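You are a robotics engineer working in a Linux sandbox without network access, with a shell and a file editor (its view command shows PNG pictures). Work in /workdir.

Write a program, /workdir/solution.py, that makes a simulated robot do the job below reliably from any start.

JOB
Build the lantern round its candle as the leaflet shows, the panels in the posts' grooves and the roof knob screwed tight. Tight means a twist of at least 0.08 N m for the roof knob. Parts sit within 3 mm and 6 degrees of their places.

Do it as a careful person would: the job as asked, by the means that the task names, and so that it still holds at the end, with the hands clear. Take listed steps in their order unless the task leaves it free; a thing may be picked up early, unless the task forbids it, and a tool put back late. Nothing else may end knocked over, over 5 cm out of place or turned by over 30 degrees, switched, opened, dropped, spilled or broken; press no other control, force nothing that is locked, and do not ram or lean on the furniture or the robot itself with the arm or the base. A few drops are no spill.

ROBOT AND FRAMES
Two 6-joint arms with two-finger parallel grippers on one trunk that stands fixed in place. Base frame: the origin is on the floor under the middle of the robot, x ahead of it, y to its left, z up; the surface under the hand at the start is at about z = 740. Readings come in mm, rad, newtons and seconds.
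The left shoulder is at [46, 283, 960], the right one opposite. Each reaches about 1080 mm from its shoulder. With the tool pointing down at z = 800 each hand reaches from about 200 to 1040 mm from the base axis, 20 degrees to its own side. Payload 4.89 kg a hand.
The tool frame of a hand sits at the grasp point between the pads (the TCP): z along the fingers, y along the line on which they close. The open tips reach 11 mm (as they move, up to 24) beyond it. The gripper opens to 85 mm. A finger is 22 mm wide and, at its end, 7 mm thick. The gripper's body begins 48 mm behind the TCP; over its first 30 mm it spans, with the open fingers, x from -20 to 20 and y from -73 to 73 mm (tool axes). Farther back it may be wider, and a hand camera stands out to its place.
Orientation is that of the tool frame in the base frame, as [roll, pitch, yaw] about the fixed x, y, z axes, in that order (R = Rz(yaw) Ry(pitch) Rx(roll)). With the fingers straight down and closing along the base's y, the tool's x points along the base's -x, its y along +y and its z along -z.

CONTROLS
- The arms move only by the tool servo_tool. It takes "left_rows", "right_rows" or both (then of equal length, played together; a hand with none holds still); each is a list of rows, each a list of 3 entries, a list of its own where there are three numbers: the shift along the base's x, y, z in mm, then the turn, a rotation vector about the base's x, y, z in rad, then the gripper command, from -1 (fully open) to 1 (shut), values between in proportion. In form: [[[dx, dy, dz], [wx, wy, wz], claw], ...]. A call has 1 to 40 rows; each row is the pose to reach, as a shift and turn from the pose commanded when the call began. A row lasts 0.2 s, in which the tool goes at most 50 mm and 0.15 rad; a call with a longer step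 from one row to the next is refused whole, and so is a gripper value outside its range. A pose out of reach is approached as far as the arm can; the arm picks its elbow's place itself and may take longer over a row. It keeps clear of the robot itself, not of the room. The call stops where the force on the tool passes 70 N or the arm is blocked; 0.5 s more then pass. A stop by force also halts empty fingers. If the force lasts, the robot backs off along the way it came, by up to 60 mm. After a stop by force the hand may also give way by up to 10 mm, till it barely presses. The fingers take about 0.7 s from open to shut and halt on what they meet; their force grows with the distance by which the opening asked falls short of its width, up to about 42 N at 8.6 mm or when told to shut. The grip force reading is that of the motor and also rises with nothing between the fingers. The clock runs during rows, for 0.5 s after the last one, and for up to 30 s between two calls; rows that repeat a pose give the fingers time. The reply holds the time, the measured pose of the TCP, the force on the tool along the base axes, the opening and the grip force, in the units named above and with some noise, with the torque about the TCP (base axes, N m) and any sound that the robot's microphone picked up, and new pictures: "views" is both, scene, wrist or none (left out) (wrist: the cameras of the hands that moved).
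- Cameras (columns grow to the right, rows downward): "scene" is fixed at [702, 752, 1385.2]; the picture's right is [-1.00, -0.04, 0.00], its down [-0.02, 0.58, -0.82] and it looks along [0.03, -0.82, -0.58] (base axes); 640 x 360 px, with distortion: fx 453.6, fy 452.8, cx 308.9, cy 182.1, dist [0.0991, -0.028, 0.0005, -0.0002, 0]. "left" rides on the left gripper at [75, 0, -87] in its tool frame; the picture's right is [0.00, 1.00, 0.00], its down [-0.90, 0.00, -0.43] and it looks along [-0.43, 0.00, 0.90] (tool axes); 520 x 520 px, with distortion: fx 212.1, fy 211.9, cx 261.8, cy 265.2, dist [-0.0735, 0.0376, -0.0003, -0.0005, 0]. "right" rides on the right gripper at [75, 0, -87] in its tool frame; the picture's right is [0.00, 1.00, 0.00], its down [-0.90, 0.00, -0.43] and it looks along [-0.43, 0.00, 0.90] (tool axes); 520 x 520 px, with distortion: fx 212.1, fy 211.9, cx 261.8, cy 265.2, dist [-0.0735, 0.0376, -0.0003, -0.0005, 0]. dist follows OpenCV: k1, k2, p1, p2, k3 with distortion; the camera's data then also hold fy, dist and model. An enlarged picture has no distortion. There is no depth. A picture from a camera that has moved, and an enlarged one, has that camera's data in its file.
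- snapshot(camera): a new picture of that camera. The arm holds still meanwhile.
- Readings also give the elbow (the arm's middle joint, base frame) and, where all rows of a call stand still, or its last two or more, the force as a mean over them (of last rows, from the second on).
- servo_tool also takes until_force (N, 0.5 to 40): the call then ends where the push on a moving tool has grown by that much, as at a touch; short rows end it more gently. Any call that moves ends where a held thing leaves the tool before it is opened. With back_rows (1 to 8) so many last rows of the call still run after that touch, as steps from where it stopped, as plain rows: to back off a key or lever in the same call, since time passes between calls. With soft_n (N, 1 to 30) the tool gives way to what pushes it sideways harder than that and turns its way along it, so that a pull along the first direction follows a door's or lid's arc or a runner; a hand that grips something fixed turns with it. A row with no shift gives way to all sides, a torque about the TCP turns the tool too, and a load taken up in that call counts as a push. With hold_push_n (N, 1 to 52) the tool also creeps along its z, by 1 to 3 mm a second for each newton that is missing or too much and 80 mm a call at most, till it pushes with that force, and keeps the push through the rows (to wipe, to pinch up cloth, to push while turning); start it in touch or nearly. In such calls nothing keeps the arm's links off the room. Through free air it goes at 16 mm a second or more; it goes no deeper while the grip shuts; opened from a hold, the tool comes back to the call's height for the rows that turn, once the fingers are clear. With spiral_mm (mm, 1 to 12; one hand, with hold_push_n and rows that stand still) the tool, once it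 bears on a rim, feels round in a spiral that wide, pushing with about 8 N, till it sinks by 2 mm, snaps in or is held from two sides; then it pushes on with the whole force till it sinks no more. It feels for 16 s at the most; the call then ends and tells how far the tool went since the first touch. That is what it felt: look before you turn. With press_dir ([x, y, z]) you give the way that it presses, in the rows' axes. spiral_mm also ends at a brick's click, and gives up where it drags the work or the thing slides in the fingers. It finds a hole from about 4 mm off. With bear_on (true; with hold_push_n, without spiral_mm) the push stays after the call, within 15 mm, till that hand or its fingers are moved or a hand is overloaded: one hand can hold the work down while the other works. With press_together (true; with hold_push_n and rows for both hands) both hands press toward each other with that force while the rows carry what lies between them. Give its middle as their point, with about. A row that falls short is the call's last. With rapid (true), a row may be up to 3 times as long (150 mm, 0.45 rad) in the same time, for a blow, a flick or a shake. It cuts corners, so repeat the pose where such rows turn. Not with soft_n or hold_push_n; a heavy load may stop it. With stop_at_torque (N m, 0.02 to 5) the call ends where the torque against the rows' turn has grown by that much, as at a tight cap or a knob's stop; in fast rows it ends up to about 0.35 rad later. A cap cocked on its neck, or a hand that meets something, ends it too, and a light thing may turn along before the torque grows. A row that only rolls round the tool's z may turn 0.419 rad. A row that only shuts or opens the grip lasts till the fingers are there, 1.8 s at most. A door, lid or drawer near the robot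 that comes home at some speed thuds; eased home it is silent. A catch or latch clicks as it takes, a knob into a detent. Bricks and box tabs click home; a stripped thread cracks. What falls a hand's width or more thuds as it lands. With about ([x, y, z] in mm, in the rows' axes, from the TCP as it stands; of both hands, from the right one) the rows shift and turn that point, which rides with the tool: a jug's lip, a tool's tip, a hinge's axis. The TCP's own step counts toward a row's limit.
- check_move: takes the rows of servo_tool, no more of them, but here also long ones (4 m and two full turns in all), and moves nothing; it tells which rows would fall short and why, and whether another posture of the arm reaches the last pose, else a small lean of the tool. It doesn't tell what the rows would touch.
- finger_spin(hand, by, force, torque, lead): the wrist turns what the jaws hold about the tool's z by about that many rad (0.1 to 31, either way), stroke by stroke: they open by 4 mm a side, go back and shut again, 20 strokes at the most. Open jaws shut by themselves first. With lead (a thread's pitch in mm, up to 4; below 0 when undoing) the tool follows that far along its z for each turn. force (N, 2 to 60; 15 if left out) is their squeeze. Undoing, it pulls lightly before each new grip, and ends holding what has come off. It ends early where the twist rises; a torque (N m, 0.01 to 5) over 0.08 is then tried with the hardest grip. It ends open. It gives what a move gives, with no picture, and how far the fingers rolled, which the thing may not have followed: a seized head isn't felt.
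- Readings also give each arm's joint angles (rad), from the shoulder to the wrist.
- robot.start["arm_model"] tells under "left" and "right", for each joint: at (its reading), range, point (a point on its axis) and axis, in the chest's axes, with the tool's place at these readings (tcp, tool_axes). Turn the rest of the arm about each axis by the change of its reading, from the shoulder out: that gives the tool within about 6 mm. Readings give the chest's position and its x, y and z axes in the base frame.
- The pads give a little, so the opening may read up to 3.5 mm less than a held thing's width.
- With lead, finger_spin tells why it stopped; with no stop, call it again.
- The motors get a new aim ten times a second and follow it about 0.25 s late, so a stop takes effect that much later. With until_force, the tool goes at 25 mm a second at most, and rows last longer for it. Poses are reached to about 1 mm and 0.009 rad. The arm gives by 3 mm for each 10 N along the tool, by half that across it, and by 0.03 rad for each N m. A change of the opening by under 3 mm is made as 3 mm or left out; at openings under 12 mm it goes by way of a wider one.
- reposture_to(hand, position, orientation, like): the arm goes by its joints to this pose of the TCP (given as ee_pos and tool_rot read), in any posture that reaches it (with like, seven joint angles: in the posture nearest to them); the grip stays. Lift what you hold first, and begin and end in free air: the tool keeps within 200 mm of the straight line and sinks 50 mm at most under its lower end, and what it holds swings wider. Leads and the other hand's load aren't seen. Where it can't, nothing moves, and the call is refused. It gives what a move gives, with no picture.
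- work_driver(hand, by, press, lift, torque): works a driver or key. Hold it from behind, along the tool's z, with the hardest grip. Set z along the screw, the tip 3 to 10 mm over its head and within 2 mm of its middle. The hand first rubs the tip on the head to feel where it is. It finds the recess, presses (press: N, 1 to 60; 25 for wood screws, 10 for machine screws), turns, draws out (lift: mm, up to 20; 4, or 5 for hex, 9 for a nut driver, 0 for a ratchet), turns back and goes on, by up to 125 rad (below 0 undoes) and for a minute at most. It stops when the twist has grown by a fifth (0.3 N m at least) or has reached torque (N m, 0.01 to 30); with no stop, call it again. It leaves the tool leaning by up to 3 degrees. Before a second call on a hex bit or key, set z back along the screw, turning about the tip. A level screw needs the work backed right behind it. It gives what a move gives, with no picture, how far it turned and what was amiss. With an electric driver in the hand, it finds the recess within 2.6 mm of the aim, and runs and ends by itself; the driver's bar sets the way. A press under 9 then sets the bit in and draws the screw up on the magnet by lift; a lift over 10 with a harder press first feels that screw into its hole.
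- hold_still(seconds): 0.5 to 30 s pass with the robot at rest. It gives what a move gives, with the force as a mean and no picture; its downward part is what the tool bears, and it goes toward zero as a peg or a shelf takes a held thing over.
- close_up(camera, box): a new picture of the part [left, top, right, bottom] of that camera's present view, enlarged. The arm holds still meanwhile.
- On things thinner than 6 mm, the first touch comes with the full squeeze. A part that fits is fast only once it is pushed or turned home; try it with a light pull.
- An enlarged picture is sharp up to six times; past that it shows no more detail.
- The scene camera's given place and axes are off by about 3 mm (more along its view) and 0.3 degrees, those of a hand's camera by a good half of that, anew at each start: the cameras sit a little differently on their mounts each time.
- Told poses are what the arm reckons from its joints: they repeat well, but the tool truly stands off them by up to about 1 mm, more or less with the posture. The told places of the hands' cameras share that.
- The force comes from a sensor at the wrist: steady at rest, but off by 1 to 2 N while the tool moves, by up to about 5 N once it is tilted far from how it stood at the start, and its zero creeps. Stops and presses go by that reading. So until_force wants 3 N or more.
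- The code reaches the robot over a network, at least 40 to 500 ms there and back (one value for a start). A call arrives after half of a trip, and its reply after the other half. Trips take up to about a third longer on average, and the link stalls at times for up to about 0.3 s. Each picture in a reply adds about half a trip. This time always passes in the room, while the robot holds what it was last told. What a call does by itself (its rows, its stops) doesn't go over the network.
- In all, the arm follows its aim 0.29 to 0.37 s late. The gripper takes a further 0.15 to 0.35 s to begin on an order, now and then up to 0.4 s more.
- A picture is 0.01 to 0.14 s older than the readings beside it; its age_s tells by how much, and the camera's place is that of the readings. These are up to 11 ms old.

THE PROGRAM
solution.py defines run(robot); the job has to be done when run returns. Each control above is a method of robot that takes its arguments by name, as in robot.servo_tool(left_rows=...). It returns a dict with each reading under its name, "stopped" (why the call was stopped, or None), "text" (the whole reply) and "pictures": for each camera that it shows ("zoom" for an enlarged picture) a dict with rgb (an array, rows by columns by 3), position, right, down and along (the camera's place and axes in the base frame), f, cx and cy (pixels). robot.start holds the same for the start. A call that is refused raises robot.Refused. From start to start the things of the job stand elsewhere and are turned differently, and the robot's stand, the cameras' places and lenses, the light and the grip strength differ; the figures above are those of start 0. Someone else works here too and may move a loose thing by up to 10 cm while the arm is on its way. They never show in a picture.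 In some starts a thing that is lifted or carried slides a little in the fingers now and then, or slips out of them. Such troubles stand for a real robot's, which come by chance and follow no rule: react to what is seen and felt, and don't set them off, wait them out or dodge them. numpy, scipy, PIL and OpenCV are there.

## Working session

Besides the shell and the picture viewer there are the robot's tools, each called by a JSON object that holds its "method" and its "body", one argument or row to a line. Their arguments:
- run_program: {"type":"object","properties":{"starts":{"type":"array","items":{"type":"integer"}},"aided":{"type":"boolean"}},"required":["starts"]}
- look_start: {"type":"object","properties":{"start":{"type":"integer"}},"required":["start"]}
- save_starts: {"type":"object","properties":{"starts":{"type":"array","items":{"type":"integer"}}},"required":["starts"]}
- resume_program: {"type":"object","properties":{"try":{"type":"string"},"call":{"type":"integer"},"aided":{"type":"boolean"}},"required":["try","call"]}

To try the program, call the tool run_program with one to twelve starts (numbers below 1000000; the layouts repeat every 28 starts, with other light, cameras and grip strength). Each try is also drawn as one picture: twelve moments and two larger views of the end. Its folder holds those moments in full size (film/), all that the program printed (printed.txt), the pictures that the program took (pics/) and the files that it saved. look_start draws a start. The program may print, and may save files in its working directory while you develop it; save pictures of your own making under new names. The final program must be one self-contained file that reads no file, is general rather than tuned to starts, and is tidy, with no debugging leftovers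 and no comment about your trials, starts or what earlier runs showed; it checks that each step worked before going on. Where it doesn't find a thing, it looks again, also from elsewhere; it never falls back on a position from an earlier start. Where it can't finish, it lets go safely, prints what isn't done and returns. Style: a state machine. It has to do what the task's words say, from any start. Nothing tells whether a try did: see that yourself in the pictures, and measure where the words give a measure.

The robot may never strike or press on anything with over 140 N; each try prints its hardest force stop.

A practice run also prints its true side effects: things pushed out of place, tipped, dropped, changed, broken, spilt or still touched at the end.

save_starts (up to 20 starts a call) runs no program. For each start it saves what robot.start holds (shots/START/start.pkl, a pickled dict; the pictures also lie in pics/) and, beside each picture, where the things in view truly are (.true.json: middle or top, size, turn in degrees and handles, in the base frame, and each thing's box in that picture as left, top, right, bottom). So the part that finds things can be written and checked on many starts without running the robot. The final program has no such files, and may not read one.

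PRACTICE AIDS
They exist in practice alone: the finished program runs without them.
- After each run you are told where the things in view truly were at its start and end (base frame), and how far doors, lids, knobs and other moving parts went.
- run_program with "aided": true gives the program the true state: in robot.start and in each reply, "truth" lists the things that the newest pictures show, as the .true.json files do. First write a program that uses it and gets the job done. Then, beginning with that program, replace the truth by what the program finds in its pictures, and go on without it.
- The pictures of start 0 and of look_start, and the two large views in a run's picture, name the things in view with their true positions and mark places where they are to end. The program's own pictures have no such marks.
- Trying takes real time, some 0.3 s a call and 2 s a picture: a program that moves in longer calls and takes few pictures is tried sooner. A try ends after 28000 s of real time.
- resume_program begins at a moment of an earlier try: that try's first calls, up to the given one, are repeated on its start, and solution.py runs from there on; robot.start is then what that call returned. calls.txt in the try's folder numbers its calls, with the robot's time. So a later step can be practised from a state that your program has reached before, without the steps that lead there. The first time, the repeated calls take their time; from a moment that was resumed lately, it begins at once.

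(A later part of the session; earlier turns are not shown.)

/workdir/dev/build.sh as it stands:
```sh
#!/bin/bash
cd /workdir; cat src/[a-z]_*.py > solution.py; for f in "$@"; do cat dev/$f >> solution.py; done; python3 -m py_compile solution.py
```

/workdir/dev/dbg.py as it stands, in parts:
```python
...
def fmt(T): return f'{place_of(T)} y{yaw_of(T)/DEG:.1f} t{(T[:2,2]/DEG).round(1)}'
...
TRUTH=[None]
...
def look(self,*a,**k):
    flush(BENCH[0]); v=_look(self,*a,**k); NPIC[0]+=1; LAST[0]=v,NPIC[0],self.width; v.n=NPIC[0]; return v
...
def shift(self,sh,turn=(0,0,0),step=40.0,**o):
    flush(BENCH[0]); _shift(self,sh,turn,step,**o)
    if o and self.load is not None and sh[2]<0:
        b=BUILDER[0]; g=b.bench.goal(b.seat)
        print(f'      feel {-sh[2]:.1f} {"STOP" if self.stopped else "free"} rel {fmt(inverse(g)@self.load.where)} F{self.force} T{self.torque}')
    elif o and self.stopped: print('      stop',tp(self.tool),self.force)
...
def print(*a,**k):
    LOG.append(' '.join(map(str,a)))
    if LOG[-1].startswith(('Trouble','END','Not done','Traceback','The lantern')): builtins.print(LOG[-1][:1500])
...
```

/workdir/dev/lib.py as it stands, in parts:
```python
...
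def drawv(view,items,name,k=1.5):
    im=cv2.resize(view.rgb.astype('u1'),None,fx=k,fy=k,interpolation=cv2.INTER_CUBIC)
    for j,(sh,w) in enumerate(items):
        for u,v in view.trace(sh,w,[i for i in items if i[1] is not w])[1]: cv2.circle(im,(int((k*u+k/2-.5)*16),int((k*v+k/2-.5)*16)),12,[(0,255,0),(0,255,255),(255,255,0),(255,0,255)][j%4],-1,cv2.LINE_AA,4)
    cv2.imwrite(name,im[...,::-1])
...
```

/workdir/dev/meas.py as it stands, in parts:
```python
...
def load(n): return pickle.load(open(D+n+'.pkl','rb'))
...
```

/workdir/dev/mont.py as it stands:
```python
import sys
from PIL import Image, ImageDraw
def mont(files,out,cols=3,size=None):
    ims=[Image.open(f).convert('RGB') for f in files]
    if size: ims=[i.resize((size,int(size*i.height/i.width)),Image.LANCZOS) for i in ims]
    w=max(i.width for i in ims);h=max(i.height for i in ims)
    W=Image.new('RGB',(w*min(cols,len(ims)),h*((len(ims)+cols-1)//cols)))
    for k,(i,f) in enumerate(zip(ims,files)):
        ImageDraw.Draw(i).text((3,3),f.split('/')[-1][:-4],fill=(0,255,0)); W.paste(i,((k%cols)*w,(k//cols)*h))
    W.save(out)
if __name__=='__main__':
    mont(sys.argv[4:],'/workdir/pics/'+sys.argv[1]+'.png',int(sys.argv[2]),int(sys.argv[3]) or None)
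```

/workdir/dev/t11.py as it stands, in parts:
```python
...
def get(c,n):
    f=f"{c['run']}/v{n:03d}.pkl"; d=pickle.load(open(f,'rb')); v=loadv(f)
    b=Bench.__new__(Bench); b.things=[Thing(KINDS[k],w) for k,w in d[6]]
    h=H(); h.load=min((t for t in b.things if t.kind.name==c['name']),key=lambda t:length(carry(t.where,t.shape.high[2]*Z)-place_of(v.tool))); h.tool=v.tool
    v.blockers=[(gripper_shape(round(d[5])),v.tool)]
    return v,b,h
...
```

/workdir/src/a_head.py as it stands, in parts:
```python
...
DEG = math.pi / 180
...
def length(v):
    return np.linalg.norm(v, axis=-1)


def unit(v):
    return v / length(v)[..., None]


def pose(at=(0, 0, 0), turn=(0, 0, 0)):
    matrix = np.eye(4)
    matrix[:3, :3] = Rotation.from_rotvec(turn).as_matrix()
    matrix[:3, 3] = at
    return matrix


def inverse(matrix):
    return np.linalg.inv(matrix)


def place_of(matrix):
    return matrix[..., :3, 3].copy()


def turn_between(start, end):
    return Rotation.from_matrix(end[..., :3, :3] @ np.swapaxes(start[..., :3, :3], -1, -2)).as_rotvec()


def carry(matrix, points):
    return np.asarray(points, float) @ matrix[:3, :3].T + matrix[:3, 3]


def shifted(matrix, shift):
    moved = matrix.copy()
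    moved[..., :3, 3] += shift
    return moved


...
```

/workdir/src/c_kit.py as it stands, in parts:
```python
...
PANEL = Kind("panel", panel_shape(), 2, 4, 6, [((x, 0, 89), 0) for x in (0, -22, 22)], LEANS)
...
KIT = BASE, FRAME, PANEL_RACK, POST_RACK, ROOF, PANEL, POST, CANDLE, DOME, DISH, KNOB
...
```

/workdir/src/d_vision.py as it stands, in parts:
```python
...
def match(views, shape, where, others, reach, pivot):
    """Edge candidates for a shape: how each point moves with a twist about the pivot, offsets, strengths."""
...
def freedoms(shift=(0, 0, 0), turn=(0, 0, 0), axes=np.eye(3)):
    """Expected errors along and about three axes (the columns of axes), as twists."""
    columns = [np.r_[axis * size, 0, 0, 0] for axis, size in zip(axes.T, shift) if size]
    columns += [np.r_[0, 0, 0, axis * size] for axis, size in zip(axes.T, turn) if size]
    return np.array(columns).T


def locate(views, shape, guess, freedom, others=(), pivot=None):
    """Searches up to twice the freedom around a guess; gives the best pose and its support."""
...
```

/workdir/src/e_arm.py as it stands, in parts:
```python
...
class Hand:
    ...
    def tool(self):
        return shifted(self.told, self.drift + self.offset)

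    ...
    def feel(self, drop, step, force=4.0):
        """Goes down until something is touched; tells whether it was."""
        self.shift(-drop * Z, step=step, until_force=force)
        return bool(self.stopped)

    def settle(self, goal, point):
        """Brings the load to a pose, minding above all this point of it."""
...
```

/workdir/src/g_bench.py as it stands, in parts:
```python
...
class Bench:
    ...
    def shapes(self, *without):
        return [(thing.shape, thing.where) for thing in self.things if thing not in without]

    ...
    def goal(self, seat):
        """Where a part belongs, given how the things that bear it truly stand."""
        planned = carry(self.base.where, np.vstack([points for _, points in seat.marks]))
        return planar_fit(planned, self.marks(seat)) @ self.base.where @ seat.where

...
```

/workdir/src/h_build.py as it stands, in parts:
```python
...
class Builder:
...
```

```bash
cd /workdir; cat dev/t11.py dev/t11s.py dev/mkset.py dev/lib.py; cat dev/x8.py; ls dev runs
```

```text
from lib import *
import lib,multiprocessing as mp
KINDS={k.name:k for k in KIT+(BOARD,)}
_loc=lib.locate; REC=[]
def hook(*a):
    r=_loc(*a); REC.append(r); return r
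lib.locate=hook
class H: pass
def get(c,n):
    f=f"{c['run']}/v{n:03d}.pkl"; d=pickle.load(open(f,'rb')); v=loadv(f)
    b=Bench.__new__(Bench); b.things=[Thing(KINDS[k],w) for k,w in d[6]]
    h=H(); h.load=min((t for t in b.things if t.kind.name==c['name']),key=lambda t:length(carry(t.where,t.shape.high[2]*Z)-place_of(v.tool))); h.tool=v.tool
    v.blockers=[(gripper_shape(round(d[5])),v.tool)]
    return v,b,h
def job(c):
    cv2.setNumThreads(1)
    grip=inverse(c['plan'][3]); res=[]
    for j,(n,st,tr) in enumerate(c['looks'][:6]):
        v,b,h=get(c,n); h.grip=grip; g=v.tool@grip; REC.clear(); t0=time.time()
        try: b.measure_load(h,v,j==0)
        except Trouble: pass
        grip=h.grip; w=v.tool@grip; mid=carry(w,h.load.shape.middle)
        across=unit(v.tool[:3,1]*(1,1,0)); ax=np.c_[np.cross(across,Z),across,Z]
        res.append(dict(n=n,st=st,sup=[s for _,s in REC],alts=[((carry(x,h.load.shape.middle)-carry(g,h.load.shape.middle))@ax,turn_between(g,x)@ax/DEG) for x,_ in REC],d=(mid-carry(g,h.load.shape.middle))@ax,r=turn_between(g,w)@ax/DEG,err=None if tr is None else (mid-tr[0])@ax,tilt=(tilt_of(w)/DEG,tr and tr[1]),t=time.time()-t0))
    return c,res
if __name__=='__main__':
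    C=pickle.load(open('carries.pkl','rb'))
    sel=eval(sys.argv[1]) if len(sys.argv)>1 else None
    C=[c for i,c in enumerate(C) if sel is None or sel(i,c)]
    with mp.Pool(2) as p: R=p.map(job,C,chunksize=2)
    pickle.dump(R,open(sys.argv[2] if len(sys.argv)>2 else 'r11.pkl','wb'))
from lib import *
import collections
R=pickle.load(open(sys.argv[1],'rb')); E=collections.defaultdict(list); verbose=len(sys.argv)>2
for c,res in R:
    errs=[r['err'] for r in res if r['err'] is not None]
    if not errs: continue
    bias={'candle':1.0,'panel':0.3}.get(c['name'],0)*Z*0
    bad=any(abs(e[2])>1.7 or abs(e[0]-errs[0][0])>2.2 for e in errs) or any(r['tilt'][1] is not None and abs(r['tilt'][0]-r['tilt'][1])>1.4 for r in res)
    big=any(abs(r['d'][2])>1.2 or abs(r['r'][1])>1.0 for r in res)
    for r in res:
        if r['err'] is not None: E[c['name']].append(np.r_[r['err'],r['sup'][0],r['t']])
    if bad or (big and verbose):
        print('BAD' if bad else 'ok ',c['run'][-11:],c['name'][:5],' | '.join(f"{r['st'][0]}{r['n']} {'/'.join(f'{s:.2f}'[1:] if s<.995 else '1' for s in r['sup'])} z{r['d'][2]:.1f} p{r['r'][1]:.1f}"+(f" e({r['err'][0]:.1f},{r['err'][2]:.1f}) t{r['tilt'][0]:.0f}/{r['tilt'][1]:.0f}" if r['err'] is not None else '') for r in res[:4]))
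for k,a in E.items():
    a=np.array(a); print(k,len(a),'mean',a.mean(0),'sd',a.std(0))
# carries: list of dict(run,name,plan grip,grip0,looks=[(n,state,true centre,tilt)])
from lib import *
import re
out=[]
for run in sorted(sum([glob.glob('/workdir/runs/'+a) for a in sys.argv[1:]],[])):
    if not os.path.exists(run+'/snaps.pkl'): continue
    S=pickle.load(open(run+'/snaps.pkl','rb')); L=open(run+'/log.txt').read().split('\n'); st=None; cur=None; seen=set()
    for i,l in enumerate(L):
        if l.startswith('===='): name=l.split()[1].replace('top','top frame')
        if l.startswith('['):
            st=l.split()[-1]
            if st=='pick':
                d=S.get(int(l[1:].split()[0])); cur=None
                if d and d['state']=='pick' and d.get('plan'): cur=dict(run=run,name=name,plan=d['plan'],looks=[],first=None,last=None); out.append(cur)
        m=re.match(r'    v(\d+) (\S+) \S+ n(\d)',l)
        if not(m and cur and st in('pick','bring','enter','lower') and m[2]==name.replace(' ','_')): continue
        n=int(m[1])
        if cur['first'] is None: cur['first']=n
        if n==cur['first'] or n in seen: continue
        seen.add(n); w=[w for k,w in pickle.load(open(f'{run}/v{n:03d}.pkl','rb'))[6] if k==name]; tool=pickle.load(open(f'{run}/v{n:03d}.pkl','rb'))[4]
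        cands=[]
        for x in L[i+1:i+40]:
            if x.startswith('[') or (re.match(r'    v(\d+)',x) and int(x[5:8])!=n): break
            t=re.match(r' +TRUE '+name+r' \[(.*?)\] yaw \S+ tilt (\S+)',x)
            if t: cands.append((vec(*eval(t[1])),float(t[2])))
        cands=[c for c in cands if length((c[0]-place_of(tool))[:2])<(40 if name!='top frame' else 90)]
        cur['looks'].append((n,st,min(cands,key=lambda c:length(c[0]-place_of(tool))) if cands else None))
out=[c for c in out if c['looks']]
pickle.dump(out,open('carries.pkl','wb')); print(len(out),sum(len(c['looks']) for c in out))
import sys,pickle,glob,time,os,json
exec(''.join(open(f).read() for f in sorted(glob.glob('/workdir/src/[a-z]_*.py'))))
np.set_printoptions(precision=2,suppress=True,linewidth=190)
def loadv(f,width=85):
    d=pickle.load(open(f,'rb'))
    if isinstance(d,dict): d=d['rgb'],camera_pose(d),d['f'],(d['cx'],d['cy']),camera_pose(d)@inverse(CAMERA_MOUNT)
    rgb,cam,fo,c,tool=d[:5]
    if len(d)>5: width=d[5]
    return View(dict(rgb=rgb,f=fo,cx=c[0],cy=c[1]),tool,inverse(tool)@cam,[(gripper_shape(width),tool)])
def drawv(view,items,name,k=1.5):
    im=cv2.resize(view.rgb.astype('u1'),None,fx=k,fy=k,interpolation=cv2.INTER_CUBIC)
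    for j,(sh,w) in enumerate(items):
        for u,v in view.trace(sh,w,[i for i in items if i[1] is not w])[1]: cv2.circle(im,(int((k*u+k/2-.5)*16),int((k*v+k/2-.5)*16)),12,[(0,255,0),(0,255,255),(255,255,0),(255,0,255)][j%4],-1,cv2.LINE_AA,4)
    cv2.imwrite(name,im[...,::-1])
def line(v,W,a,b,thr=6,tag=''):
    from scipy.ndimage import gaussian_filter1d as g1
    from scipy.signal import find_peaks
    a=vec(*a);b=vec(*b);L=np.linalg.norm(b-a);P=a+np.arange(0,L,.05)[:,None]*(b-a)/L
    val=lookup(cv2.GaussianBlur(v.image,(0,0),.8),v.project(carry(W,P))[0])
    g=np.linalg.norm(g1(val,3,axis=0,order=1),axis=1)*20;k,_=find_peaks(g,prominence=thr);ax=np.argmax(abs(b-a))
    print(tag,'xyz'[ax],' '.join(f'{P[i,ax]:.2f}({g[i]:.0f})' for i in k))
def fmt(T): return f'{place_of(T)} yaw {yaw_of(T)/DEG:.2f} tilt {T[:2,2]/DEG}'
class FakeRobot:
    class Refused(Exception): pass
    def __init__(s,n): s.start=pickle.load(open(f'/workdir/shots/{n}/start.pkl','rb'))
NAMES={'lantern base':BASE,'top frame':FRAME,'lantern roof':ROOF,'candle dish':DISH,'pillar candle':CANDLE,'cupola dome':DOME,'roof knob':KNOB,'corner post':POST,'crossed panel':PANEL,'lantern work board':BOARD}
def true_things(n):
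    th={}
    for c in ['scene','left','right']:
        for t in json.load(open(f'/workdir/shots/{n}/pics/000_{c}.true.json'))['things']:
            if t['name'] in NAMES: th[(t['name'],tuple(t['centre']))]=t
    fr=[t for t in th.values() if t['name']=='top frame'][0]['centre']; b=vec(fr[0]+57,fr[1]-192,0)
    out=[Thing(BOARD,pose(b+(10,0,749))),Thing(BASE,pose(b+(0,0,749)))]
    out+=[Thing(POST,pose(b+(x,y,753),w*DEG*Z)) for x,y,w in[(77,162,180),(77,228,-90),(143,162,-90),(143,228,0)]]
    out+=[Thing(PANEL,pose(b+(x,365,753),QUARTER*Z)) for x in(-5,45,95,145)]
    for t in th.values():
        k=NAMES[t['name']]
        if k in(BOARD,BASE,POST,PANEL): continue
        w=pose((*t['centre'][:2],749),wrap(t['yaw']*DEG,QUARTER)*Z)
        if t['tilt']: w=pose(t['centre'],t['tilt']*DEG*Y)@pose(-8*Z)
        out.append(Thing(k,w))
    return out
def enter(self):
    bench,hand,seat=self.bench,self.hand,self.seat
    entry,point=entries(seat,inverse(hand.grip))[0]
    def rel(): return fmt(inverse(bench.goal(seat))@self.part.where)
    across=hand.tool[:3,1]
    for off in 6,-6:
        hand.settle(shifted(bench.goal(seat)@entry,HOVER*Z+off*across),point)
        hand.feel(HOVER+6,1.5); builtins.print('sound',off,rel()); hand.shift(4*Z)
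    hand.settle(shifted(bench.goal(seat)@entry,HOVER*Z+OFF*across),point)
    hand.feel(HOVER+6,1.5); builtins.print('peck',rel())
    for k in range(2):
        r=self.robot.servo_tool(right_rows=[[[0,0,0],[0,0,0],hand.claw]]*2,hold_push_n=8,spiral_mm=3)
        hand.read(r); hand.aim=hand.told; builtins.print(r['text'][-700:],r['stopped'],r['time_s'],rel())
        hand.look(self.part.corners,30); builtins.print([(t['name'],t['centre'],t['tilt']) for t in TRUTH[0] if t['name'] in('roof knob','lantern roof','lantern base','cupola dome')])
Builder.enter=enter
OFF=2.5
dev:
_res.py
a.pkl
an6.py
build.sh
cal.py
carries.pkl
dbg.py
dims.py
ed.py
kin.py
knobfit.py
lib.py
m2.py
meas.py
mkset.py
mont.py
rep.py
res.py
sim.py
st1.py
st2.py
st3.py
stop_survey.py
t1.py
t10.py
t11.py
t11s.py
t2.py
t3.py
t4.py
t5.py
t6.py
t7.py
t8.py
t9.py
x1.py
x2.py
x3.py
x4.py
x5.py
x6.py
x7.py
x8.py
x_lib.py

runs:
002_start1
004_start12
005_start12
006_start0
007_start6
008_start6
009_start4
010_start1
011_start6
012_start6
013_start10
013_start13
013_start24
013_start25
013_start3
013_start37
013_start43
013_start5
014_start0
015_start0
016_start0
016_start29
016_start30
016_start32
016_start33
017_start0
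017_start31
017_start34
017_start35
017_start36
018_start60
018_start63
018_start65
018_start66
018_start67
018_start69
018_start70
018_start75
018_start81
018_start82
019_start56
019_start59
019_start61
019_start62
019_start71
019_start73
019_start77
019_start78
019_start80
019_start83
020_start71
```

```bash
cd /workdir/dev; ls *.pkl; python3 t11s.py $(ls -t r11*.pkl 2>/dev/null | head -1) v 2>&1 | tail -50; ls -t /workdir/*.pkl /tmp/*.pkl 2>/dev/null
```

```text
a.pkl
carries.pkl
Traceback (most recent call last):
  File "/workdir/dev/t11s.py", line 3, in <module>
    R=pickle.load(open(sys.argv[1],'rb')); E=collections.defaultdict(list); verbose=len(sys.argv)>2
                  ~~~~^^^^^^^^^^^^^^^^^^
FileNotFoundError: [Errno 2] No such file or directory: 'v'
```

```bash
cd /workdir/dev; time python3 t11.py "lambda i,c: c['run'].endswith('018_start65')" r11.pkl; python3 t11s.py r11.pkl v; python3 - <<'E'
from lib import *
R=pickle.load(open('r11.pkl','rb'))
for c,res in R:
    for r in res:
        if r['n'] in (109,110,111,112): print(r['n'],c['name'],r['sup'],r['alts'],r['err'],r['tilt'])
E
```

```text
BAD 018_start65 post p58 .59/.88/.96 z-17.1 p1.1 e(1.0,-2.5) t1/1 | b59 .44/.47/.64 z-0.4 p2.6 e(-3.3,-2.3) t4/3 | e60 .42/.48/.75 z0.1 p0.4 e(-3.8,-6.8) t4/3 | e61 .39/.62/.88 z0.2 p-0.1 e(-1.2,-6.9) t3/2
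BAD 018_start65 post p67 .87/.89/.92 z-0.2 p0.4 e(2.9,-0.6) t0/0 | b68 .93/.93 z0.1 p-0.0 e(0.9,-0.2) t0/0 | e69 .92/.92 z0.1 p-0.1 e(0.3,-0.3) t0/0
BAD 018_start65 post p83 .93/.95 z-0.9 p-0.1 e(2.5,-0.5) t0/0 | b84 .85/.88/.89 z-0.9 p-0.1 e(-0.1,0.7) t0/0 | e85 .96 z-0.9 p-0.4 e(0.1,-0.2) t1/0
BAD 018_start65 panel p91 .88/.85/.88 z0.8 p0.3 e(-2.1,0.1) t0/0 | b92 .94/.95 z-0.3 p-0.3 e(1.1,0.1) t7/7 | e93 .95/.95 z-0.2 p0.1 e(1.0,0.4) t4/4 | e94 .96 z-0.2 p-0.0 e(1.4,-0.1) t3/3
BAD 018_start65 panel p109 .91/.89 z-0.2 p0.2 e(-1.0,0.2) t0/0 | b110 .74/.90/.91 z-14.3 p1.0 e(-1.4,-11.2) t1/2 | e111 .69/.86/.83 z-0.1 p-0.2 e(-2.7,-10.1) t7/5 | e112 .63/.82/.83 z0.1 p0.0 e(-2.5,-10.4) t6/4
BAD 018_start65 panel p118 .98 z-0.2 p-0.0 e(-1.3,0.0) t0/0 | b119 .92/.94 z-0.1 p-0.1 e(1.2,0.0) t0/0 | e120 .96 z0.0 p0.1 e(1.8,0.0) t4/5 | e121 .91/.91 z0.7 p0.6 e(0.4,0.4) t5/5
ok  018_start65 top f p127 .95/.95 z0.1 p-0.2 e(-0.0,0.2) t0/0 | b128 .63/.86/.94 z-7.4 p-0.1 e(0.0,-0.4) t1/1 | e129 .95/.95 z0.1 p-0.0 e(-0.2,0.3) t0/0
dish 3 mean [-0.63  0.56  0.15  0.94  0.32] sd [0.15 0.14 0.23 0.01 0.15]
candle 3 mean [-0.98  0.02  0.34  0.91  0.33] sd [0.44 0.24 0.5  0.01 0.05]
post 13 mean [ 0.26 -0.79 -1.73  0.78  0.41] sd [1.94 0.64 2.33 0.22 0.14]
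panel 16 mean [-0.4  -0.59 -1.92  0.89  0.23] sd [1.41 0.62 4.15 0.1  0.12]
top frame 3 mean [-0.07 -1.55  0.01  0.84  0.37] sd [0.08 0.25 0.28 0.15 0.13]
roof 4 mean [-0.37  0.15 -0.2   0.82  0.59] sd [0.11 0.17 0.26 0.03 0.08]
dome 3 mean [-0.62  0.2  -0.14  0.96  0.16] sd [0.21 0.05 0.13 0.02 0.06]
knob 3 mean [ 0.02  0.67 -0.73  0.93  0.17] sd [0.16 0.31 0.24 0.08 0.11]
109 panel [np.float64(0.9051141303580579), np.float64(0.8940609217984254)] [(array([ 0.27,  0.11, -0.2 ]), array([0. , 0.2, 0. ])), (array([ 0.3 ,  0.11, -0.25]), array([ 0.  ,  0.21, -0.  ]))] [-1.   -0.03  0.22] (0.2175267851336074, 0.0)
110 panel [np.float64(0.7375627045403095), np.float64(0.8994284073230304), np.float64(0.9094932606529275)] [(array([ 0.85, -0.16, -1.  ]), array([ 0. , -0.3, -0. ])), (array([ -0.77,  -0.15, -14.31]), array([ 0.,  1., -0.])), (array([  0.41,  -0.14, -13.79]), array([0.07, 2.93, 0.  ]))] [ -1.4   -1.14 -11.16] (0.8734792894438618, 2.0)
111 panel [np.float64(0.6882426953276022), np.float64(0.8596774893666042), np.float64(0.8313862218922151)] [(array([ 0.27, -0.03, -0.07]), array([ 0.  , -0.17, -0.  ])), (array([ 3.54, -0.02,  5.52]), array([ 0.  , -1.88, -0.  ])), (array([4.05, 0.05, 5.54]), array([ 0.1 , -1.15, -0.  ]))] [ -2.72  -1.38 -10.06] (6.987790671451588, 5.0)
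112 panel [np.float64(0.6289902021533611), np.float64(0.8216382779774815), np.float64(0.8272825566382347)] [(array([-0.17,  0.12,  0.08]), array([-0.  ,  0.02,  0.  ])), (array([1.75, 0.08, 5.99]), array([ 0.  , -1.12, -0.  ])), (array([2.25, 0.26, 6.2 ]), array([ 0.25, -0.28, -0.  ]))] [ -2.47  -1.53 -10.35] (6.495036643740777, 4.0)
real	0m8.886s
user	0m15.810s
sys	0m0.482s
```

```bash
cd /workdir/dev; cat > t12.py <<'E'
from t11 import *
C=pickle.load(open('carries.pkl','rb'))
c=[c for c in C if c['run'].endswith('018_start65') and c['looks'][0][0]==109][0]
v,b,h=get(c,110); g=v.tool@inverse(c['plan'][3]); print(c['looks'])
across=unit(v.tool[:3,1]*(1,1,0)); ax=np.c_[np.cross(across,Z),across,Z]
ws={}
for dz in range(0,-20,-1):
    w,s=locate([v],PANEL.shape,shifted(g,dz*Z),freedoms((0.7,0.3,0.3),(0,0.015,0),ax),b.shapes(h.load),carry(v.tool,12*Z)); ws[dz]=w
    print(dz,round(s,2),(place_of(w)-place_of(g))@ax,turn_between(g,w)@ax/DEG)
drawv(v,[(PANEL.shape,ws[-3])],'/workdir/pics/a.png',1.7); drawv(v,[(PANEL.shape,ws[-14])],'/workdir/pics/b.png',1.7)
E
python3 t12.py; python3 mont.py m1 2 880 ../pics/a.png ../pics/b.png
```

```text
[(109, 'pick', (array([820., 300., 838.]), 0.0)), (110, 'bring', (array([ 776., -123.,  970.]), 2.0)), (111, 'enter', (array([ 777., -123.,  965.]), 5.0)), (112, 'enter', (array([ 780., -123.,  957.]), 4.0))]
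0 0.77 [ 1.42 -0.04 -1.11] [ 0.   -0.67  0.  ]
-1 0.79 [ 1.62 -0.05 -1.63] [ 0.   -0.64  0.  ]
-2 0.85 [ 2.12 -0.04 -2.15] [-0.   -1.53 -0.  ]
-3 0.88 [ 2.39 -0.05 -3.74] [ 0.   -1.17  0.  ]
-4 0.89 [ 2.56 -0.06 -3.98] [-0.   -1.17  0.  ]
-5 0.89 [ 2.73 -0.06 -4.25] [-0.   -1.17 -0.  ]
-6 0.89 [-4.06 -0.06 -6.7 ] [0.   2.06 0.  ]
-7 0.86 [-3.72 -0.06 -7.12] [0.   1.63 0.  ]
-8 0.85 [-3.56 -0.06 -7.59] [0.  1.7 0. ]
-9 0.82 [-3.37 -0.02 -8.84] [0.   1.97 0.  ]
-10 0.84 [ -2.77  -0.08 -11.02] [0.   1.39 0.  ]
-11 0.9 [ -2.46  -0.08 -11.4 ] [0.   0.97 0.  ]
-12 0.85 [ -2.27  -0.08 -11.73] [ 0.    0.99 -0.  ]
-13 0.87 [ -2.11  -0.09 -11.99] [ 0.  1. -0.]
-14 0.91 [ -1.8   -0.04 -14.34] [ 0.    1.17 -0.  ]
-15 0.89 [ -1.63  -0.04 -14.62] [0.   1.18 0.  ]
-16 0.88 [ -1.44  -0.04 -14.89] [0.   1.18 0.  ]
-17 0.78 [  2.29  -0.08 -16.32] [-0.   -1.55 -0.  ]
-18 0.76 [ -1.79  -0.07 -18.17] [ 0.    0.49 -0.  ]
-19 0.79 [ -1.21  -0.04 -18.96] [-0.    0.49  0.  ]
```

View /workdir/pics/m1.png

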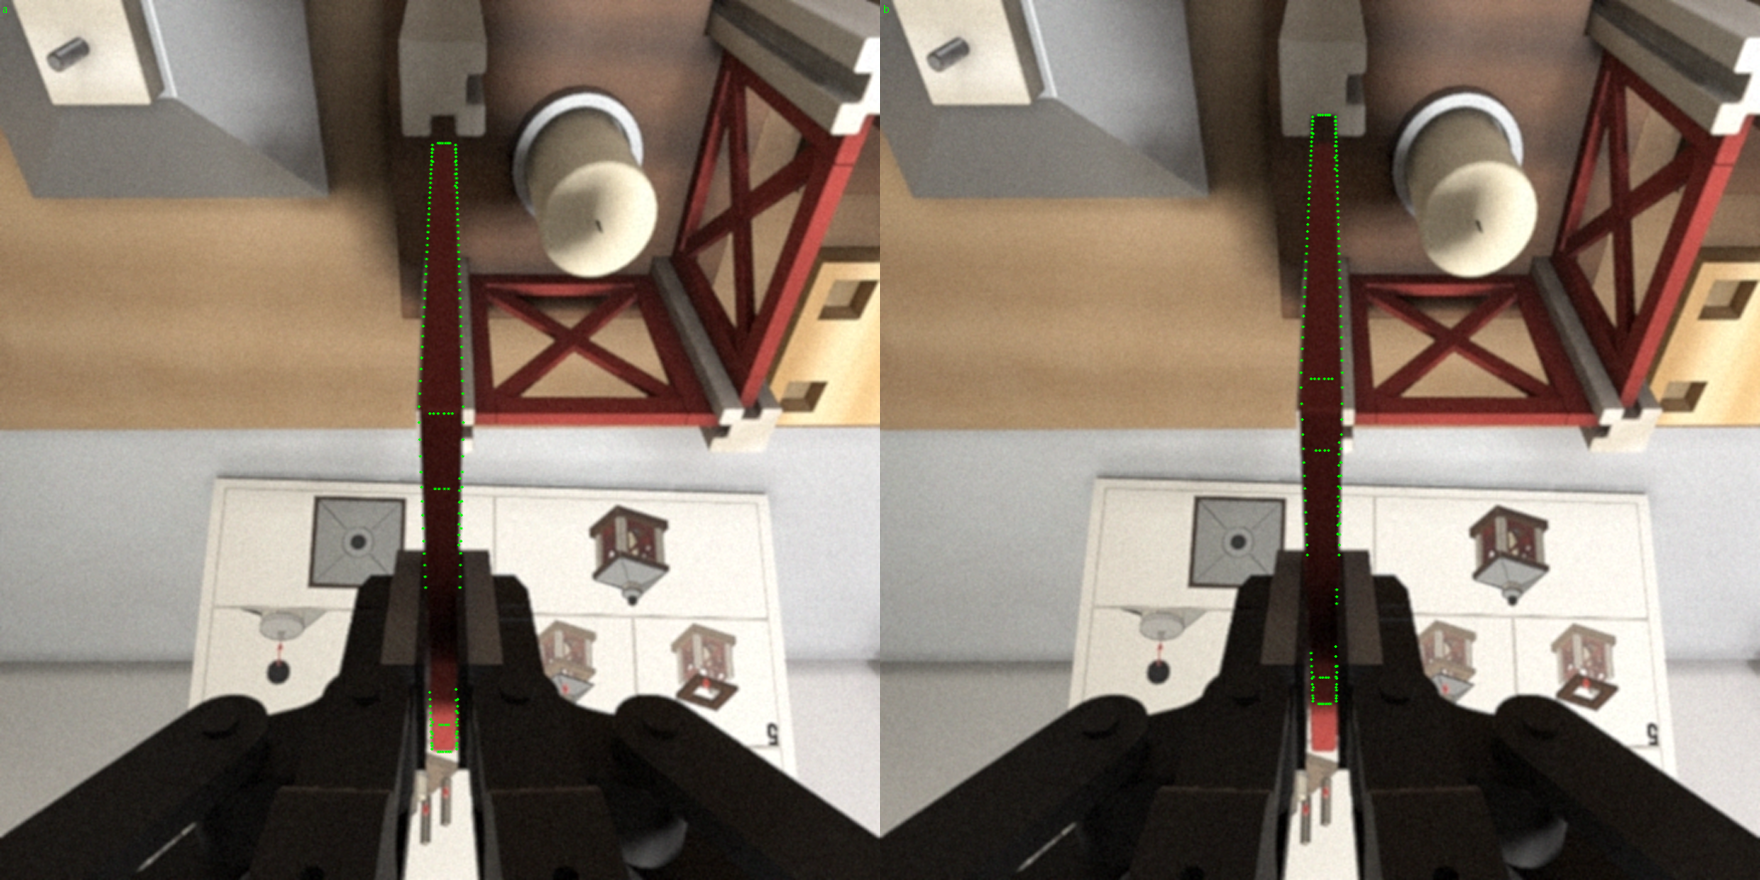

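```bash
cd /workdir/dev; cat st1.py; python3 - <<'E'
from lib import *
C=pickle.load(open('carries.pkl','rb'))
for c in C:
    prev=None; out=[]; big=False
    for n,st,tr in c['looks']:
        if tr is None: continue
        tool=pickle.load(open(f"{c['run']}/v{n:03d}.pkl",'rb'))[4]
        rel=carry(inverse(tool),tr[0])
        if prev is None: 
            K={k.name:k for k in KIT}[c['name']]; prev=carry(inverse(c['plan'][3]),K.shape.middle)
        d=rel-prev; prev=rel
        if length(d)>3.2: big=True; out.append(f'{st[0]}{n} {d.round(0)} t{tr[1]:.0f}')
    if big: print(c['run'][-11:],c['name'],' | '.join(out))
E
```

```text
import sys,re,collections,glob,numpy as np
M=collections.defaultdict(list)
for run in sorted(sum([glob.glob('/workdir/runs/'+a) for a in sys.argv[1:]],[])):
    L=open(run+'/log.txt').read().split('\n'); st=None; tops=[]; groups=collections.OrderedDict(); 
    for l in L:
        if l.startswith('['): st=l.split()[-1]
        m=re.match(r'    v(\d+) (\S+) (\S+) n(\d) d\[(.*?)\] r\[(.*?)\]',l)
        if not m: continue
        if m[2]=='top':
            tops.append(float(m[3]))
            if len(tops)==4:
                t=sorted(tops); M[st].append((t[3],t[3]-t[2],tops[0]==t[3],run[-2:],m[1])); tops=[]
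        if m[4] in '6' and st in('pick','bring','enter','lower'):
            groups.setdefault((m[1],m[2],st),[]).append((float(m[3]),np.array(m[5].split(),float),np.array(m[6].split(),float)))
    out=[]
    for k,g in groups.items():
        s,d,r=max(zip(g,(0,.035,.16)),key=lambda x:x[0][0]-x[1])[0]
        if abs(d[2])>1.5 or np.linalg.norm(r)>1.8: out.append(f'{k[1][:5]}.{k[2][0]}{k[0]}:{d[2]:.0f}/{np.linalg.norm(r):.0f}°')
    print(run[-2:],' '.join(out))
for st in 'sight','pick','release':
    a=M[st]; print(st,len(a),'best',np.percentile([x[0] for x in a],[0,10,50]).round(2),'margin',np.percentile([x[1] for x in a],[0,10,50]).round(2),'flips',[x[3:]+(round(x[1],2),) for x in a if not x[2]])
018_start60 post p70 [-0.  0. -4.] t0
018_start65 post p58 [ 2.  1. 15.] t1 | e60 [-0.  1. -5.] t3
018_start65 top frame b128 [ 1. -1.  7.] t1
018_start66 dish b46 [0. 0. 5.] t4
018_start66 post b91 [ 3. -1.  7.] t0
018_start66 post p98 [ 2.  2. -4.] t0
018_start67 post p83 [ 0.  1. -4.] t0
018_start67 top frame b128 [ 1. -0.  4.] t1
018_start69 dish b38 [ 0. -0.  5.] t0
018_start69 panel b95 [ 0. -2.  3.] t0
018_start69 panel b104 [ 1. -2.  3.] t0
018_start70 roof p144 [ 2.  2. 15.] t0
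018_start81 post p87 [ 2. -2. -5.] t0
018_start81 post p99 [-0. -0. -4.] t0
018_start81 panel b123 [ 2. -3. -1.] t0
018_start82 post p68 [-0. -1. -3.] t0
018_start82 post p85 [ 0. -1. -4.] t0
019_start56 post b75 [-1.  1.  4.] t0
019_start56 top frame b120 [ 3.  1. 13.] t7 | e121 [ 0. -0. -4.] t3
019_start59 panel p277 [2. 0. 3.] t6
019_start59 panel p290 [4. 0. 1.] t2
019_start59 panel p303 [-10.  -0.   2.] t2
019_start59 panel p316 [-6. -1.  1.] t2
019_start59 panel p329 [3. 0. 2.] t2
019_start59 panel p342 [ 3. -0.  2.] t2
019_start61 candle b49 [0. 1. 5.] t1
019_start62 panel b114 [ 0. -3. 14.] t0
019_start73 panel b85 [ 3. -1. -1.] t0
019_start73 knob b184 [ 0.  0. -7.] t6
019_start83 post p51 [ 4.  0. 10.] t0 | b52 [11. -0. 13.] t3 | e53 [-1. -0. -7.] t3
019_start83 panel p114 [-1.  1.  5.] t0
019_start83 top frame b131 [0. 0. 7.] t1
```

```bash
cd /workdir; grep -n -B3 -A14 "v110 " runs/018_start65/log.txt | cut -c1-190 | head -60; cat dev/res.py
```

```text
488-    v109 panel 0.92 n6 d[-0.27  0.58 -0.09] r[ 0.  -0.1  0.5] at [819.8  298.95 780.73] y90.4 t[ 0. -0.]
489-        TRUE panel [820.0, 300.0, 838.0] yaw -90.0 tilt 0 | off [ 0.2  1.  -0.1] -0.4 mine tilt 0.1
490-[311 t544 r885] bring
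491:    v110 panel 0.78 n6 d[ 0.57  0.09 -0.87] r[-0.1 -0.3  0.2] at [ 776.57 -123.8   914.82] y0.1 t[-0.5 -0. ]
492:    v110 panel 0.89 n6 d[-0.05  0.01 -3.83] r[-0.1 -1.3  0.1] at [ 777.93 -123.84  911.9 ] y0.0 t[-1.5 -0. ]
493:    v110 lantern 0.79 n3 d[-0.37 -0.37  0.  ] r[ 0.   0.  -0.2] at [774.82 -66.25 749.  ] y0.1 t[0. 0.]
494-        TRUE panel [776.0, -123.0, 970.0] yaw 180.0 tilt 2 | off [-0.6  0.8  0.6] 0.0 mine tilt 1.6
495-        TRUE post [833.0, -123.0, 831.0] yaw 90.0 tilt 0 | off [0.5 1.6 0. ] -0.2 mine tilt 0.0
496-        TRUE panel [775.0, -7.0, 836.0] yaw 180.0 tilt 0 | off [-0.4  1.6 -0.5] 0.2 mine tilt 0.0
497-[314 t552 r898] enter
498-    v111 panel 0.89 n6 d[-0.34 -0.01  0.29] r[ 0.   0.2 -0. ] at [ 771.48 -124.07  908.31] y0.0 t[5. 0.]
499-    v111 panel 0.90 n6 d[-0.4  -0.01  0.4 ] r[ 0.   0.2 -0. ] at [ 771.41 -124.07  908.41] y0.0 t[5. 0.]
500-    v111 lantern 0.79 n3 d[-0.24  0.07  0.  ] r[ 0.  0. -0.] at [774.61 -66.18 749.  ] y0.0 t[0. 0.]
501-        TRUE panel [777.0, -123.0, 965.0] yaw 180.0 tilt 5 | off [ 0.4  1.2 -0.6] 0.0 mine tilt 4.9
502-      feel 9.5 free rel [ -1.17   0.15 119.64] y-0.1 t[4.4 0.1] F[-1.2 -0.7  0.7] T[ 0.1  -0.15  0.04]
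503-    v112 panel 0.87 n6 d[ 0.27  0.   -0.19] r[ 0.  -0.2 -0. ] at [ 775.96 -124.37  899.69] y-0.4 t[4.3 0.1]
504-    v112 panel 0.86 n6 d[-1.04  0.    1.15] r[ 0.1  0.6 -0. ] at [ 773.08 -124.15  901.16] y-0.4 t[5. 0.]
505-    v112 lantern 0.78 n3 d[0.17 0.01 0.  ] r[ 0.  0. -0.] at [774.82 -66.17 749.  ] y-0.0 t[0. 0.]
506-        TRUE panel [780.0, -123.0, 957.0] yaw 179.0 tilt 4 | off [-0.3  1.5 -0.2] -0.5 mine tilt 4.2
507-      feel 9.5 free rel [  1.69  -0.14 111.71] y-0.2 t[4.2 0.2] F[-0.1 -0.6  0.2] T[ 0.11 -0.01  0.03]
import sys,pickle,base64
S=pickle.load(open(f'/workdir/runs/{sys.argv[1]}/snaps.pkl','rb')); d=S[int(sys.argv[2])]; print(d['state'])
open('/workdir/dev/_res.py','w').write('import base64\nRESUME=pickle.loads(base64.b64decode(%r))\n'%base64.b64encode(pickle.dumps(d)))
```

```bash
cd /workdir; cat > dev/x9.py <<'E'
def enter(self):
    bench,hand,seat=self.bench,self.hand,self.seat
    def rel(): 
        w=inverse(bench.goal(seat))@self.part.where
        return fmt(w)+f' corners {carry(w,[(-49,0,0),(49,0,0)])[:,2]-122} F{hand.force} T{hand.torque}'
    def see():
        v=hand.look(self.part.corners,30); across=unit(v.tool[:3,1]*(1,1,0)); ax=np.c_[np.cross(across,Z),across,Z]; g=v.tool@hand.grip
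        w,s=locate([v],PANEL.shape,g,freedoms((0.4,0.3,0.4),(0,0.04,0),ax),bench.shapes(self.part),carry(v.tool,12*Z))
        builtins.print('   see',round(s,2),(place_of(w)-place_of(g))@ax,turn_between(g,w)@ax/DEG,[(t['centre'],t['tilt']) for t in TRUTH[0] if t['name'] in('crossed panel','corner post') and abs(t['centre'][1]+123)<15])
    see()
    for tip,force in (0,4),(3,4),(-3,4),(3,8),(3,14),(3,22),(-3,22):
        g=bench.goal(seat)@pose((0,-7,122+3+abs(tip)),tip*DEG*Y)
        hand.settle(g,np.zeros(3)); builtins.print('tip',tip,'force',force,rel())
        hand.feel(16,1.0,force); builtins.print('   touch',hand.stopped,rel())
        hand.shift(8*Z); see()
Builder.enter=enter
E
python3 dev/res.py 018_start65 314; dev/build.sh dbg.py _res.py x9.py
```

```text
enter
```

{"method": "resume_program", "body": {
  "try": "018_start65",
  "call": 314,
  "aided": true
}}

```text
start 65: the program ran to its end; ended at 602 s after 34 calls; force stops 0; side effects: lantern side1 is still touched; picture: runs/021_start65/film.png
truly, at the start (base frame, mm): candle dish middle [880.0, -215.0, 757.0], turned -90.0 degrees; pillar candle middle [798.0, -479.0, 787.0], turned 115.0 degrees; corner post middle [852.0, 163.0, 823.0], turned -90.0 degrees; crossed panel middle [770.0, 300.0, 810.0], turned -90.0 degrees; corner post middle [852.0, 97.0, 823.0], turned -180.0 degrees; crossed panel middle [820.0, 300.0, 810.0], turned -90.0 degrees; corner post middle [918.0, 163.0, 823.0], turned 0.0 degrees; crossed panel middle [870.0, 300.0, 810.0], turned -90.0 degrees; corner post middle [918.0, 97.0, 823.0], turned -90.0 degrees; crossed panel middle [920.0, 300.0, 810.0], turned -90.0 degrees; top frame middle [718.0, 127.0, 758.0], turned -90.0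 degrees; lantern roof middle [725.0, -255.0, 792.0], turned -90.0 degrees; cupola dome middle [880.0, -427.0, 756.0], turned -94.0 degrees; roof knob middle [739.0, -362.0, 762.0], turned -25.0 degrees; lantern base middle [775.0, -65.0, 764.0], turned -90.0 degrees; lantern work board middle [785.0, -65.0, 754.0], turned -90.0 degrees
truly, at the end (base frame, mm): candle dish middle [774.0, -65.0, 781.0], turned -90.0 degrees; pillar candle middle [775.0, -65.0, 816.0], turned 118.0 degrees; corner post middle [717.0, -123.0, 831.0], turned 0.0 degrees; crossed panel middle [770.0, 300.0, 810.0], turned -90.0 degrees; corner post middle [717.0, -7.0, 831.0], turned -90.0 degrees; crossed panel middle [764.0, -131.0, 958.0], turned 180.0 degrees; corner post middle [833.0, -123.0, 831.0], turned 90.0 degrees; crossed panel middle [775.0, -7.0, 836.0], turned 180.0 degrees; corner post middle [833.0, -7.0, 831.0], turned -180.0 degrees; crossed panel middle [833.0, -65.0, 836.0], turned 90.0 degrees; top frame middle [718.0, 127.0, 758.0], turned -90.0 degrees; lantern roof middle [725.0, -255.0, 792.0], turned -90.0 degrees; cupola dome middle [880.0, -427.0, 756.0], turned -94.0 degrees; roof knob middle [739.0, -362.0, 762.0], turned -25.0 degrees; lantern base middle [775.0, -65.0, 764.0], turned -90.0 degrees; lantern work board middle [785.0, -65.0, 754.0], turned -90.0 degrees
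ow lies on the row's line, as far along as the tool got [  0.19  -6.74 124.37] y-0.3 t[ 2.9 -0. ] corners [ 4.86 -0.11] F[-0.5 -0.5  0.7] T[ 0.1  -0.1   0.04]
   see 0.9 [0.14 0.02 0.07] [0. 0. 0.] [([717.0, -123.0, 831.0], 0), ([777.0, -131.0, 969.0], 3), ([833.0, -123.0, 831.0], 0)]
tip -3 force 4 [  0.1   -7.01 127.73] y-0.1 t[-3.4 -0.3] corners [2.82 8.63] F[-1.2  0.  -0.5] T[ 0.04 -0.18  0.  ]
   touch stopped in row 8 (left hand): the force on the tool changed by as much as was asked; the commanded pose now lies on the row's line, as far along as the tool got [ -0.15  -7.01 124.31] y-0.1 t[-3.3 -0.3] corners [-0.5   5.11] F[-0.8  0.6 -0.5] T[-0.05 -0.13 -0.03]
   see 0.88 [-0.87 -0.08 -0.16] [0.   0.27 0.  ] [([717.0, -123.0, 831.0], 0), ([770.0, -131.0, 969.0], 3), ([833.0, -123.0, 831.0], 0)]
tip 3 force 8 [  0.29  -6.61 127.54] y0.1 t[3.  0.4] corners [8.08 3.01] F[-0.8  0.5 -0.3] T[-0.04 -0.11 -0.01]
   touch None [  0.59  -7.25 114.44] y0.0 t[3.  0.5] corners [ -5.02 -10.09] F[ 0.  -0.6  4.6] T[ 0.08 -0.1   0.04]
   see 0.82 [-8.32 -0.02  1.8 ] [0.   4.24 0.  ] [([717.0, -123.0, 831.0], 0), ([774.0, -130.0, 958.0], 8), ([833.0, -123.0, 831.0], 0)]
tip 3 force 14 [ -0.82  -6.41 127.47] y0.1 t[3.  0.4] corners [8.01 2.94] F[-1.2  0.2 -0.3] T[-0.01 -0.16 -0.01]
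   touch None [ -0.59  -6.94 114.48] y0.0 t[3.1 0.5] corners [ -4.84 -10.2 ] F[-1.1  0.3  3.8] T[-0.06 -0.07  0.01]
   see 0.84 [-9.02 -0.06  1.84] [-0.    4.52  0.  ] [([717.0, -123.0, 831.0], 0), ([772.0, -130.0, 958.0], 8), ([833.0, -123.0, 831.0], 0)]
tip 3 force 22 [ -0.36  -6.81 127.7 ] y0.1 t[3.  0.4] corners [8.23 3.16] F[-2.  -0.6 -0.1] T[ 0.11 -0.25  0.04]
   touch None [ -0.74  -7.25 114.21] y0.0 t[3.1 0.5] corners [ -5.11 -10.47] F[-0.8 -0.4  2.9] T[ 0.04 -0.05  0.04]
   see 0.83 [-9.15 -0.04  1.88] [0.   4.67 0.  ] [([717.0, -123.0, 831.0], 0), ([772.0, -130.0, 958.0], 8), ([833.0, -123.0, 831.0], 0)]
tip -3 force 22 [  0.48  -7.16 128.26] y0.0 t[-2.5 -0. ] corners [4.09 8.43] F[-1.3 -0.4 -0.2] T[ 0.08 -0.17  0.02]
   touch None [  1.23  -7.29 115.47] y0.0 t[-2.7  0.1] corners [-8.79 -4.26] F[ 0.1 -0.4  5.2] T[ 0.02 -0.09  0.05]
   see 0.77 [ 1.77 -0.04 -0.17] [-0.   -1.31  0.  ] [([717.0, -123.0, 831.0], 0), ([763.0, -131.0, 958.0], 7), ([833.0, -123.0, 831.0], 0)]
Not done: panel not in its place; panel not in its place; top frame not in its place; roof not in its place; dome not in its place; knob not in its place; roof knob not tight
END 348 calls 118 pics t601 r575 built 9
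```

```bash
cd /workdir; cat dev/st3.py; python3 dev/st3.py '018*' '019*' | cut -c1-260 | head -70; grep -n "load=" src/*.py | head; python3 - <<'E'
import re,glob,collections,numpy as np
M=collections.defaultdict(list)
for run in glob.glob('/workdir/runs/01[89]*'):
    for l in open(run+'/log.txt'):
        if l.startswith('===='): name=l.split()[1]
        if l.startswith('['): st=l.split()[-1]
        m=re.match(r'    v(\d+) lantern (\S+) n3',l)
        if m and st in('view_seat','bring','enter','lower'): M[name,st].append(float(m[2]))
for k,a in sorted(M.items()): print(k,len(a),np.sort(a)[:5],np.median(a))
E
```

```text
import sys,re,glob
for run in sorted(sum([glob.glob('/workdir/runs/'+a) for a in sys.argv[1:]],[])):
    L=open(run+'/log.txt').read().split('\n'); st=None; seq=[]; out=[]
    for l in L+['[ end']:
        if l.startswith('===='): name=l.split()[1]; lean=l.split()[-1]
        if l.startswith('['):
            if st=='lower' and sum(s[0]=='S' for s in seq)>1 or st=='lower' and abs(float(seq[-1][1:]))>1.2: out.append(f"{name}({lean}):{' '.join(seq)}")
            st=l.split()[-1]; seq=[]
        m=re.match(r' +feel \S+ (\S)\S+ rel \[(.*?)\]',l)
        if m: seq.append(m[1]+f'{float(m[2].split()[2]):.1f}')
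    if out: print(run[-11:],' | '.join(out[:6]))
018_start60 panel(0):f5.9 S2.1
018_start65 post(10):f5.9 S-2.4
018_start70 panel(0):f6.1 S2.5 S1.5
018_start81 dish(20):S2.6 S0.0
018_start82 roof(10):S1.3
019_start56 panel(30):f5.8 S3.4 S1.3 | knob(0):f-8.9 f-15.2 f-24.1 f-34.7
019_start59 panel(-30):S33.1 S25.3 S22.0 S17.4 | panel(-30):S60.0 S53.5 S47.5 S41.5 | panel(-30):S64.1 S51.2 S47.0 S15.4 | panel(-38):f6.0 S-1.9 | panel(30):S30.6 S23.1 S18.1 S15.7 | panel(20):S33.5 S23.8 S19.6 S18.2
019_start61 candle(10):S1.4 | knob(0):S1.4
019_start62 panel(10):f5.6 S3.0 S1.7 | knob(0):S1.3
019_start71 panel(-30):S28.7 S23.2 f6.6 S-1.1
019_start78 panel(0):S28.9 S22.9 S21.8 S19.2
019_start80 knob(0):f-9.2 f-16.1 f-24.4 f-35.4
src/f_ways.py:15:def risk(hand, tools, obstacles, width=None, load=None):
('candle', 'bring') 20 [0.85 0.9  0.92 0.92 0.92] 0.945
('candle', 'enter') 20 [0.69 0.82 0.84 0.87 0.88] 0.93
('candle', 'view_seat') 22 [0.73 0.75 0.78 0.82 0.84] 0.915
('dish', 'bring') 20 [0.61 0.68 0.73 0.78 0.79] 0.88
('dish', 'enter') 24 [0.63 0.72 0.78 0.79 0.81] 0.875
('dish', 'lower') 1 [0.91] 0.91
('dish', 'view_seat') 20 [0.85 0.91 0.91 0.92 0.94] 0.96
('dome', 'bring') 19 [0.74 0.77 0.81 0.82 0.83] 0.92
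('dome', 'enter') 19 [0.8  0.81 0.83 0.84 0.84] 0.88
('dome', 'view_seat') 21 [0.66 0.67 0.71 0.77 0.77] 0.81
('knob', 'bring') 34 [0.2  0.29 0.32 0.33 0.34] 0.76
('knob', 'enter') 303 [0.21 0.23 0.27 0.33 0.34] 0.62
('knob', 'lower') 6 [0.31 0.34 0.41 0.41 0.43] 0.41
('knob', 'view_seat') 37 [0.22 0.23 0.23 0.23 0.24] 0.68
('panel', 'bring') 94 [0.3  0.37 0.4  0.41 0.46] 0.87
('panel', 'enter') 233 [0.38 0.38 0.39 0.39 0.4 ] 0.82
('panel', 'lower') 70 [0.32 0.34 0.35 0.35 0.35] 0.42
('panel', 'view_seat') 93 [0.42 0.44 0.45 0.46 0.46] 0.83
('post', 'bring') 80 [0.66 0.7  0.71 0.72 0.76] 0.86
('post', 'enter') 96 [0.67 0.68 0.68 0.68 0.68] 0.805
('post', 'view_seat') 81 [0.71 0.72 0.76 0.76 0.77] 0.88
('roof', 'bring') 19 [0.91 0.93 0.94 0.95 0.95] 0.96
('roof', 'enter') 19 [0.92 0.94 0.94 0.95 0.95] 0.97
('roof', 'view_seat') 23 [0.8  0.81 0.84 0.84 0.84] 0.86
('top', 'bring') 20 [0.35 0.79 0.79 0.8  0.81] 0.845
('top', 'enter') 41 [0.23 0.24 0.24 0.24 0.24] 0.28
('top', 'view_seat') 20 [0.77 0.78 0.79 0.8  0.8 ] 0.84
```

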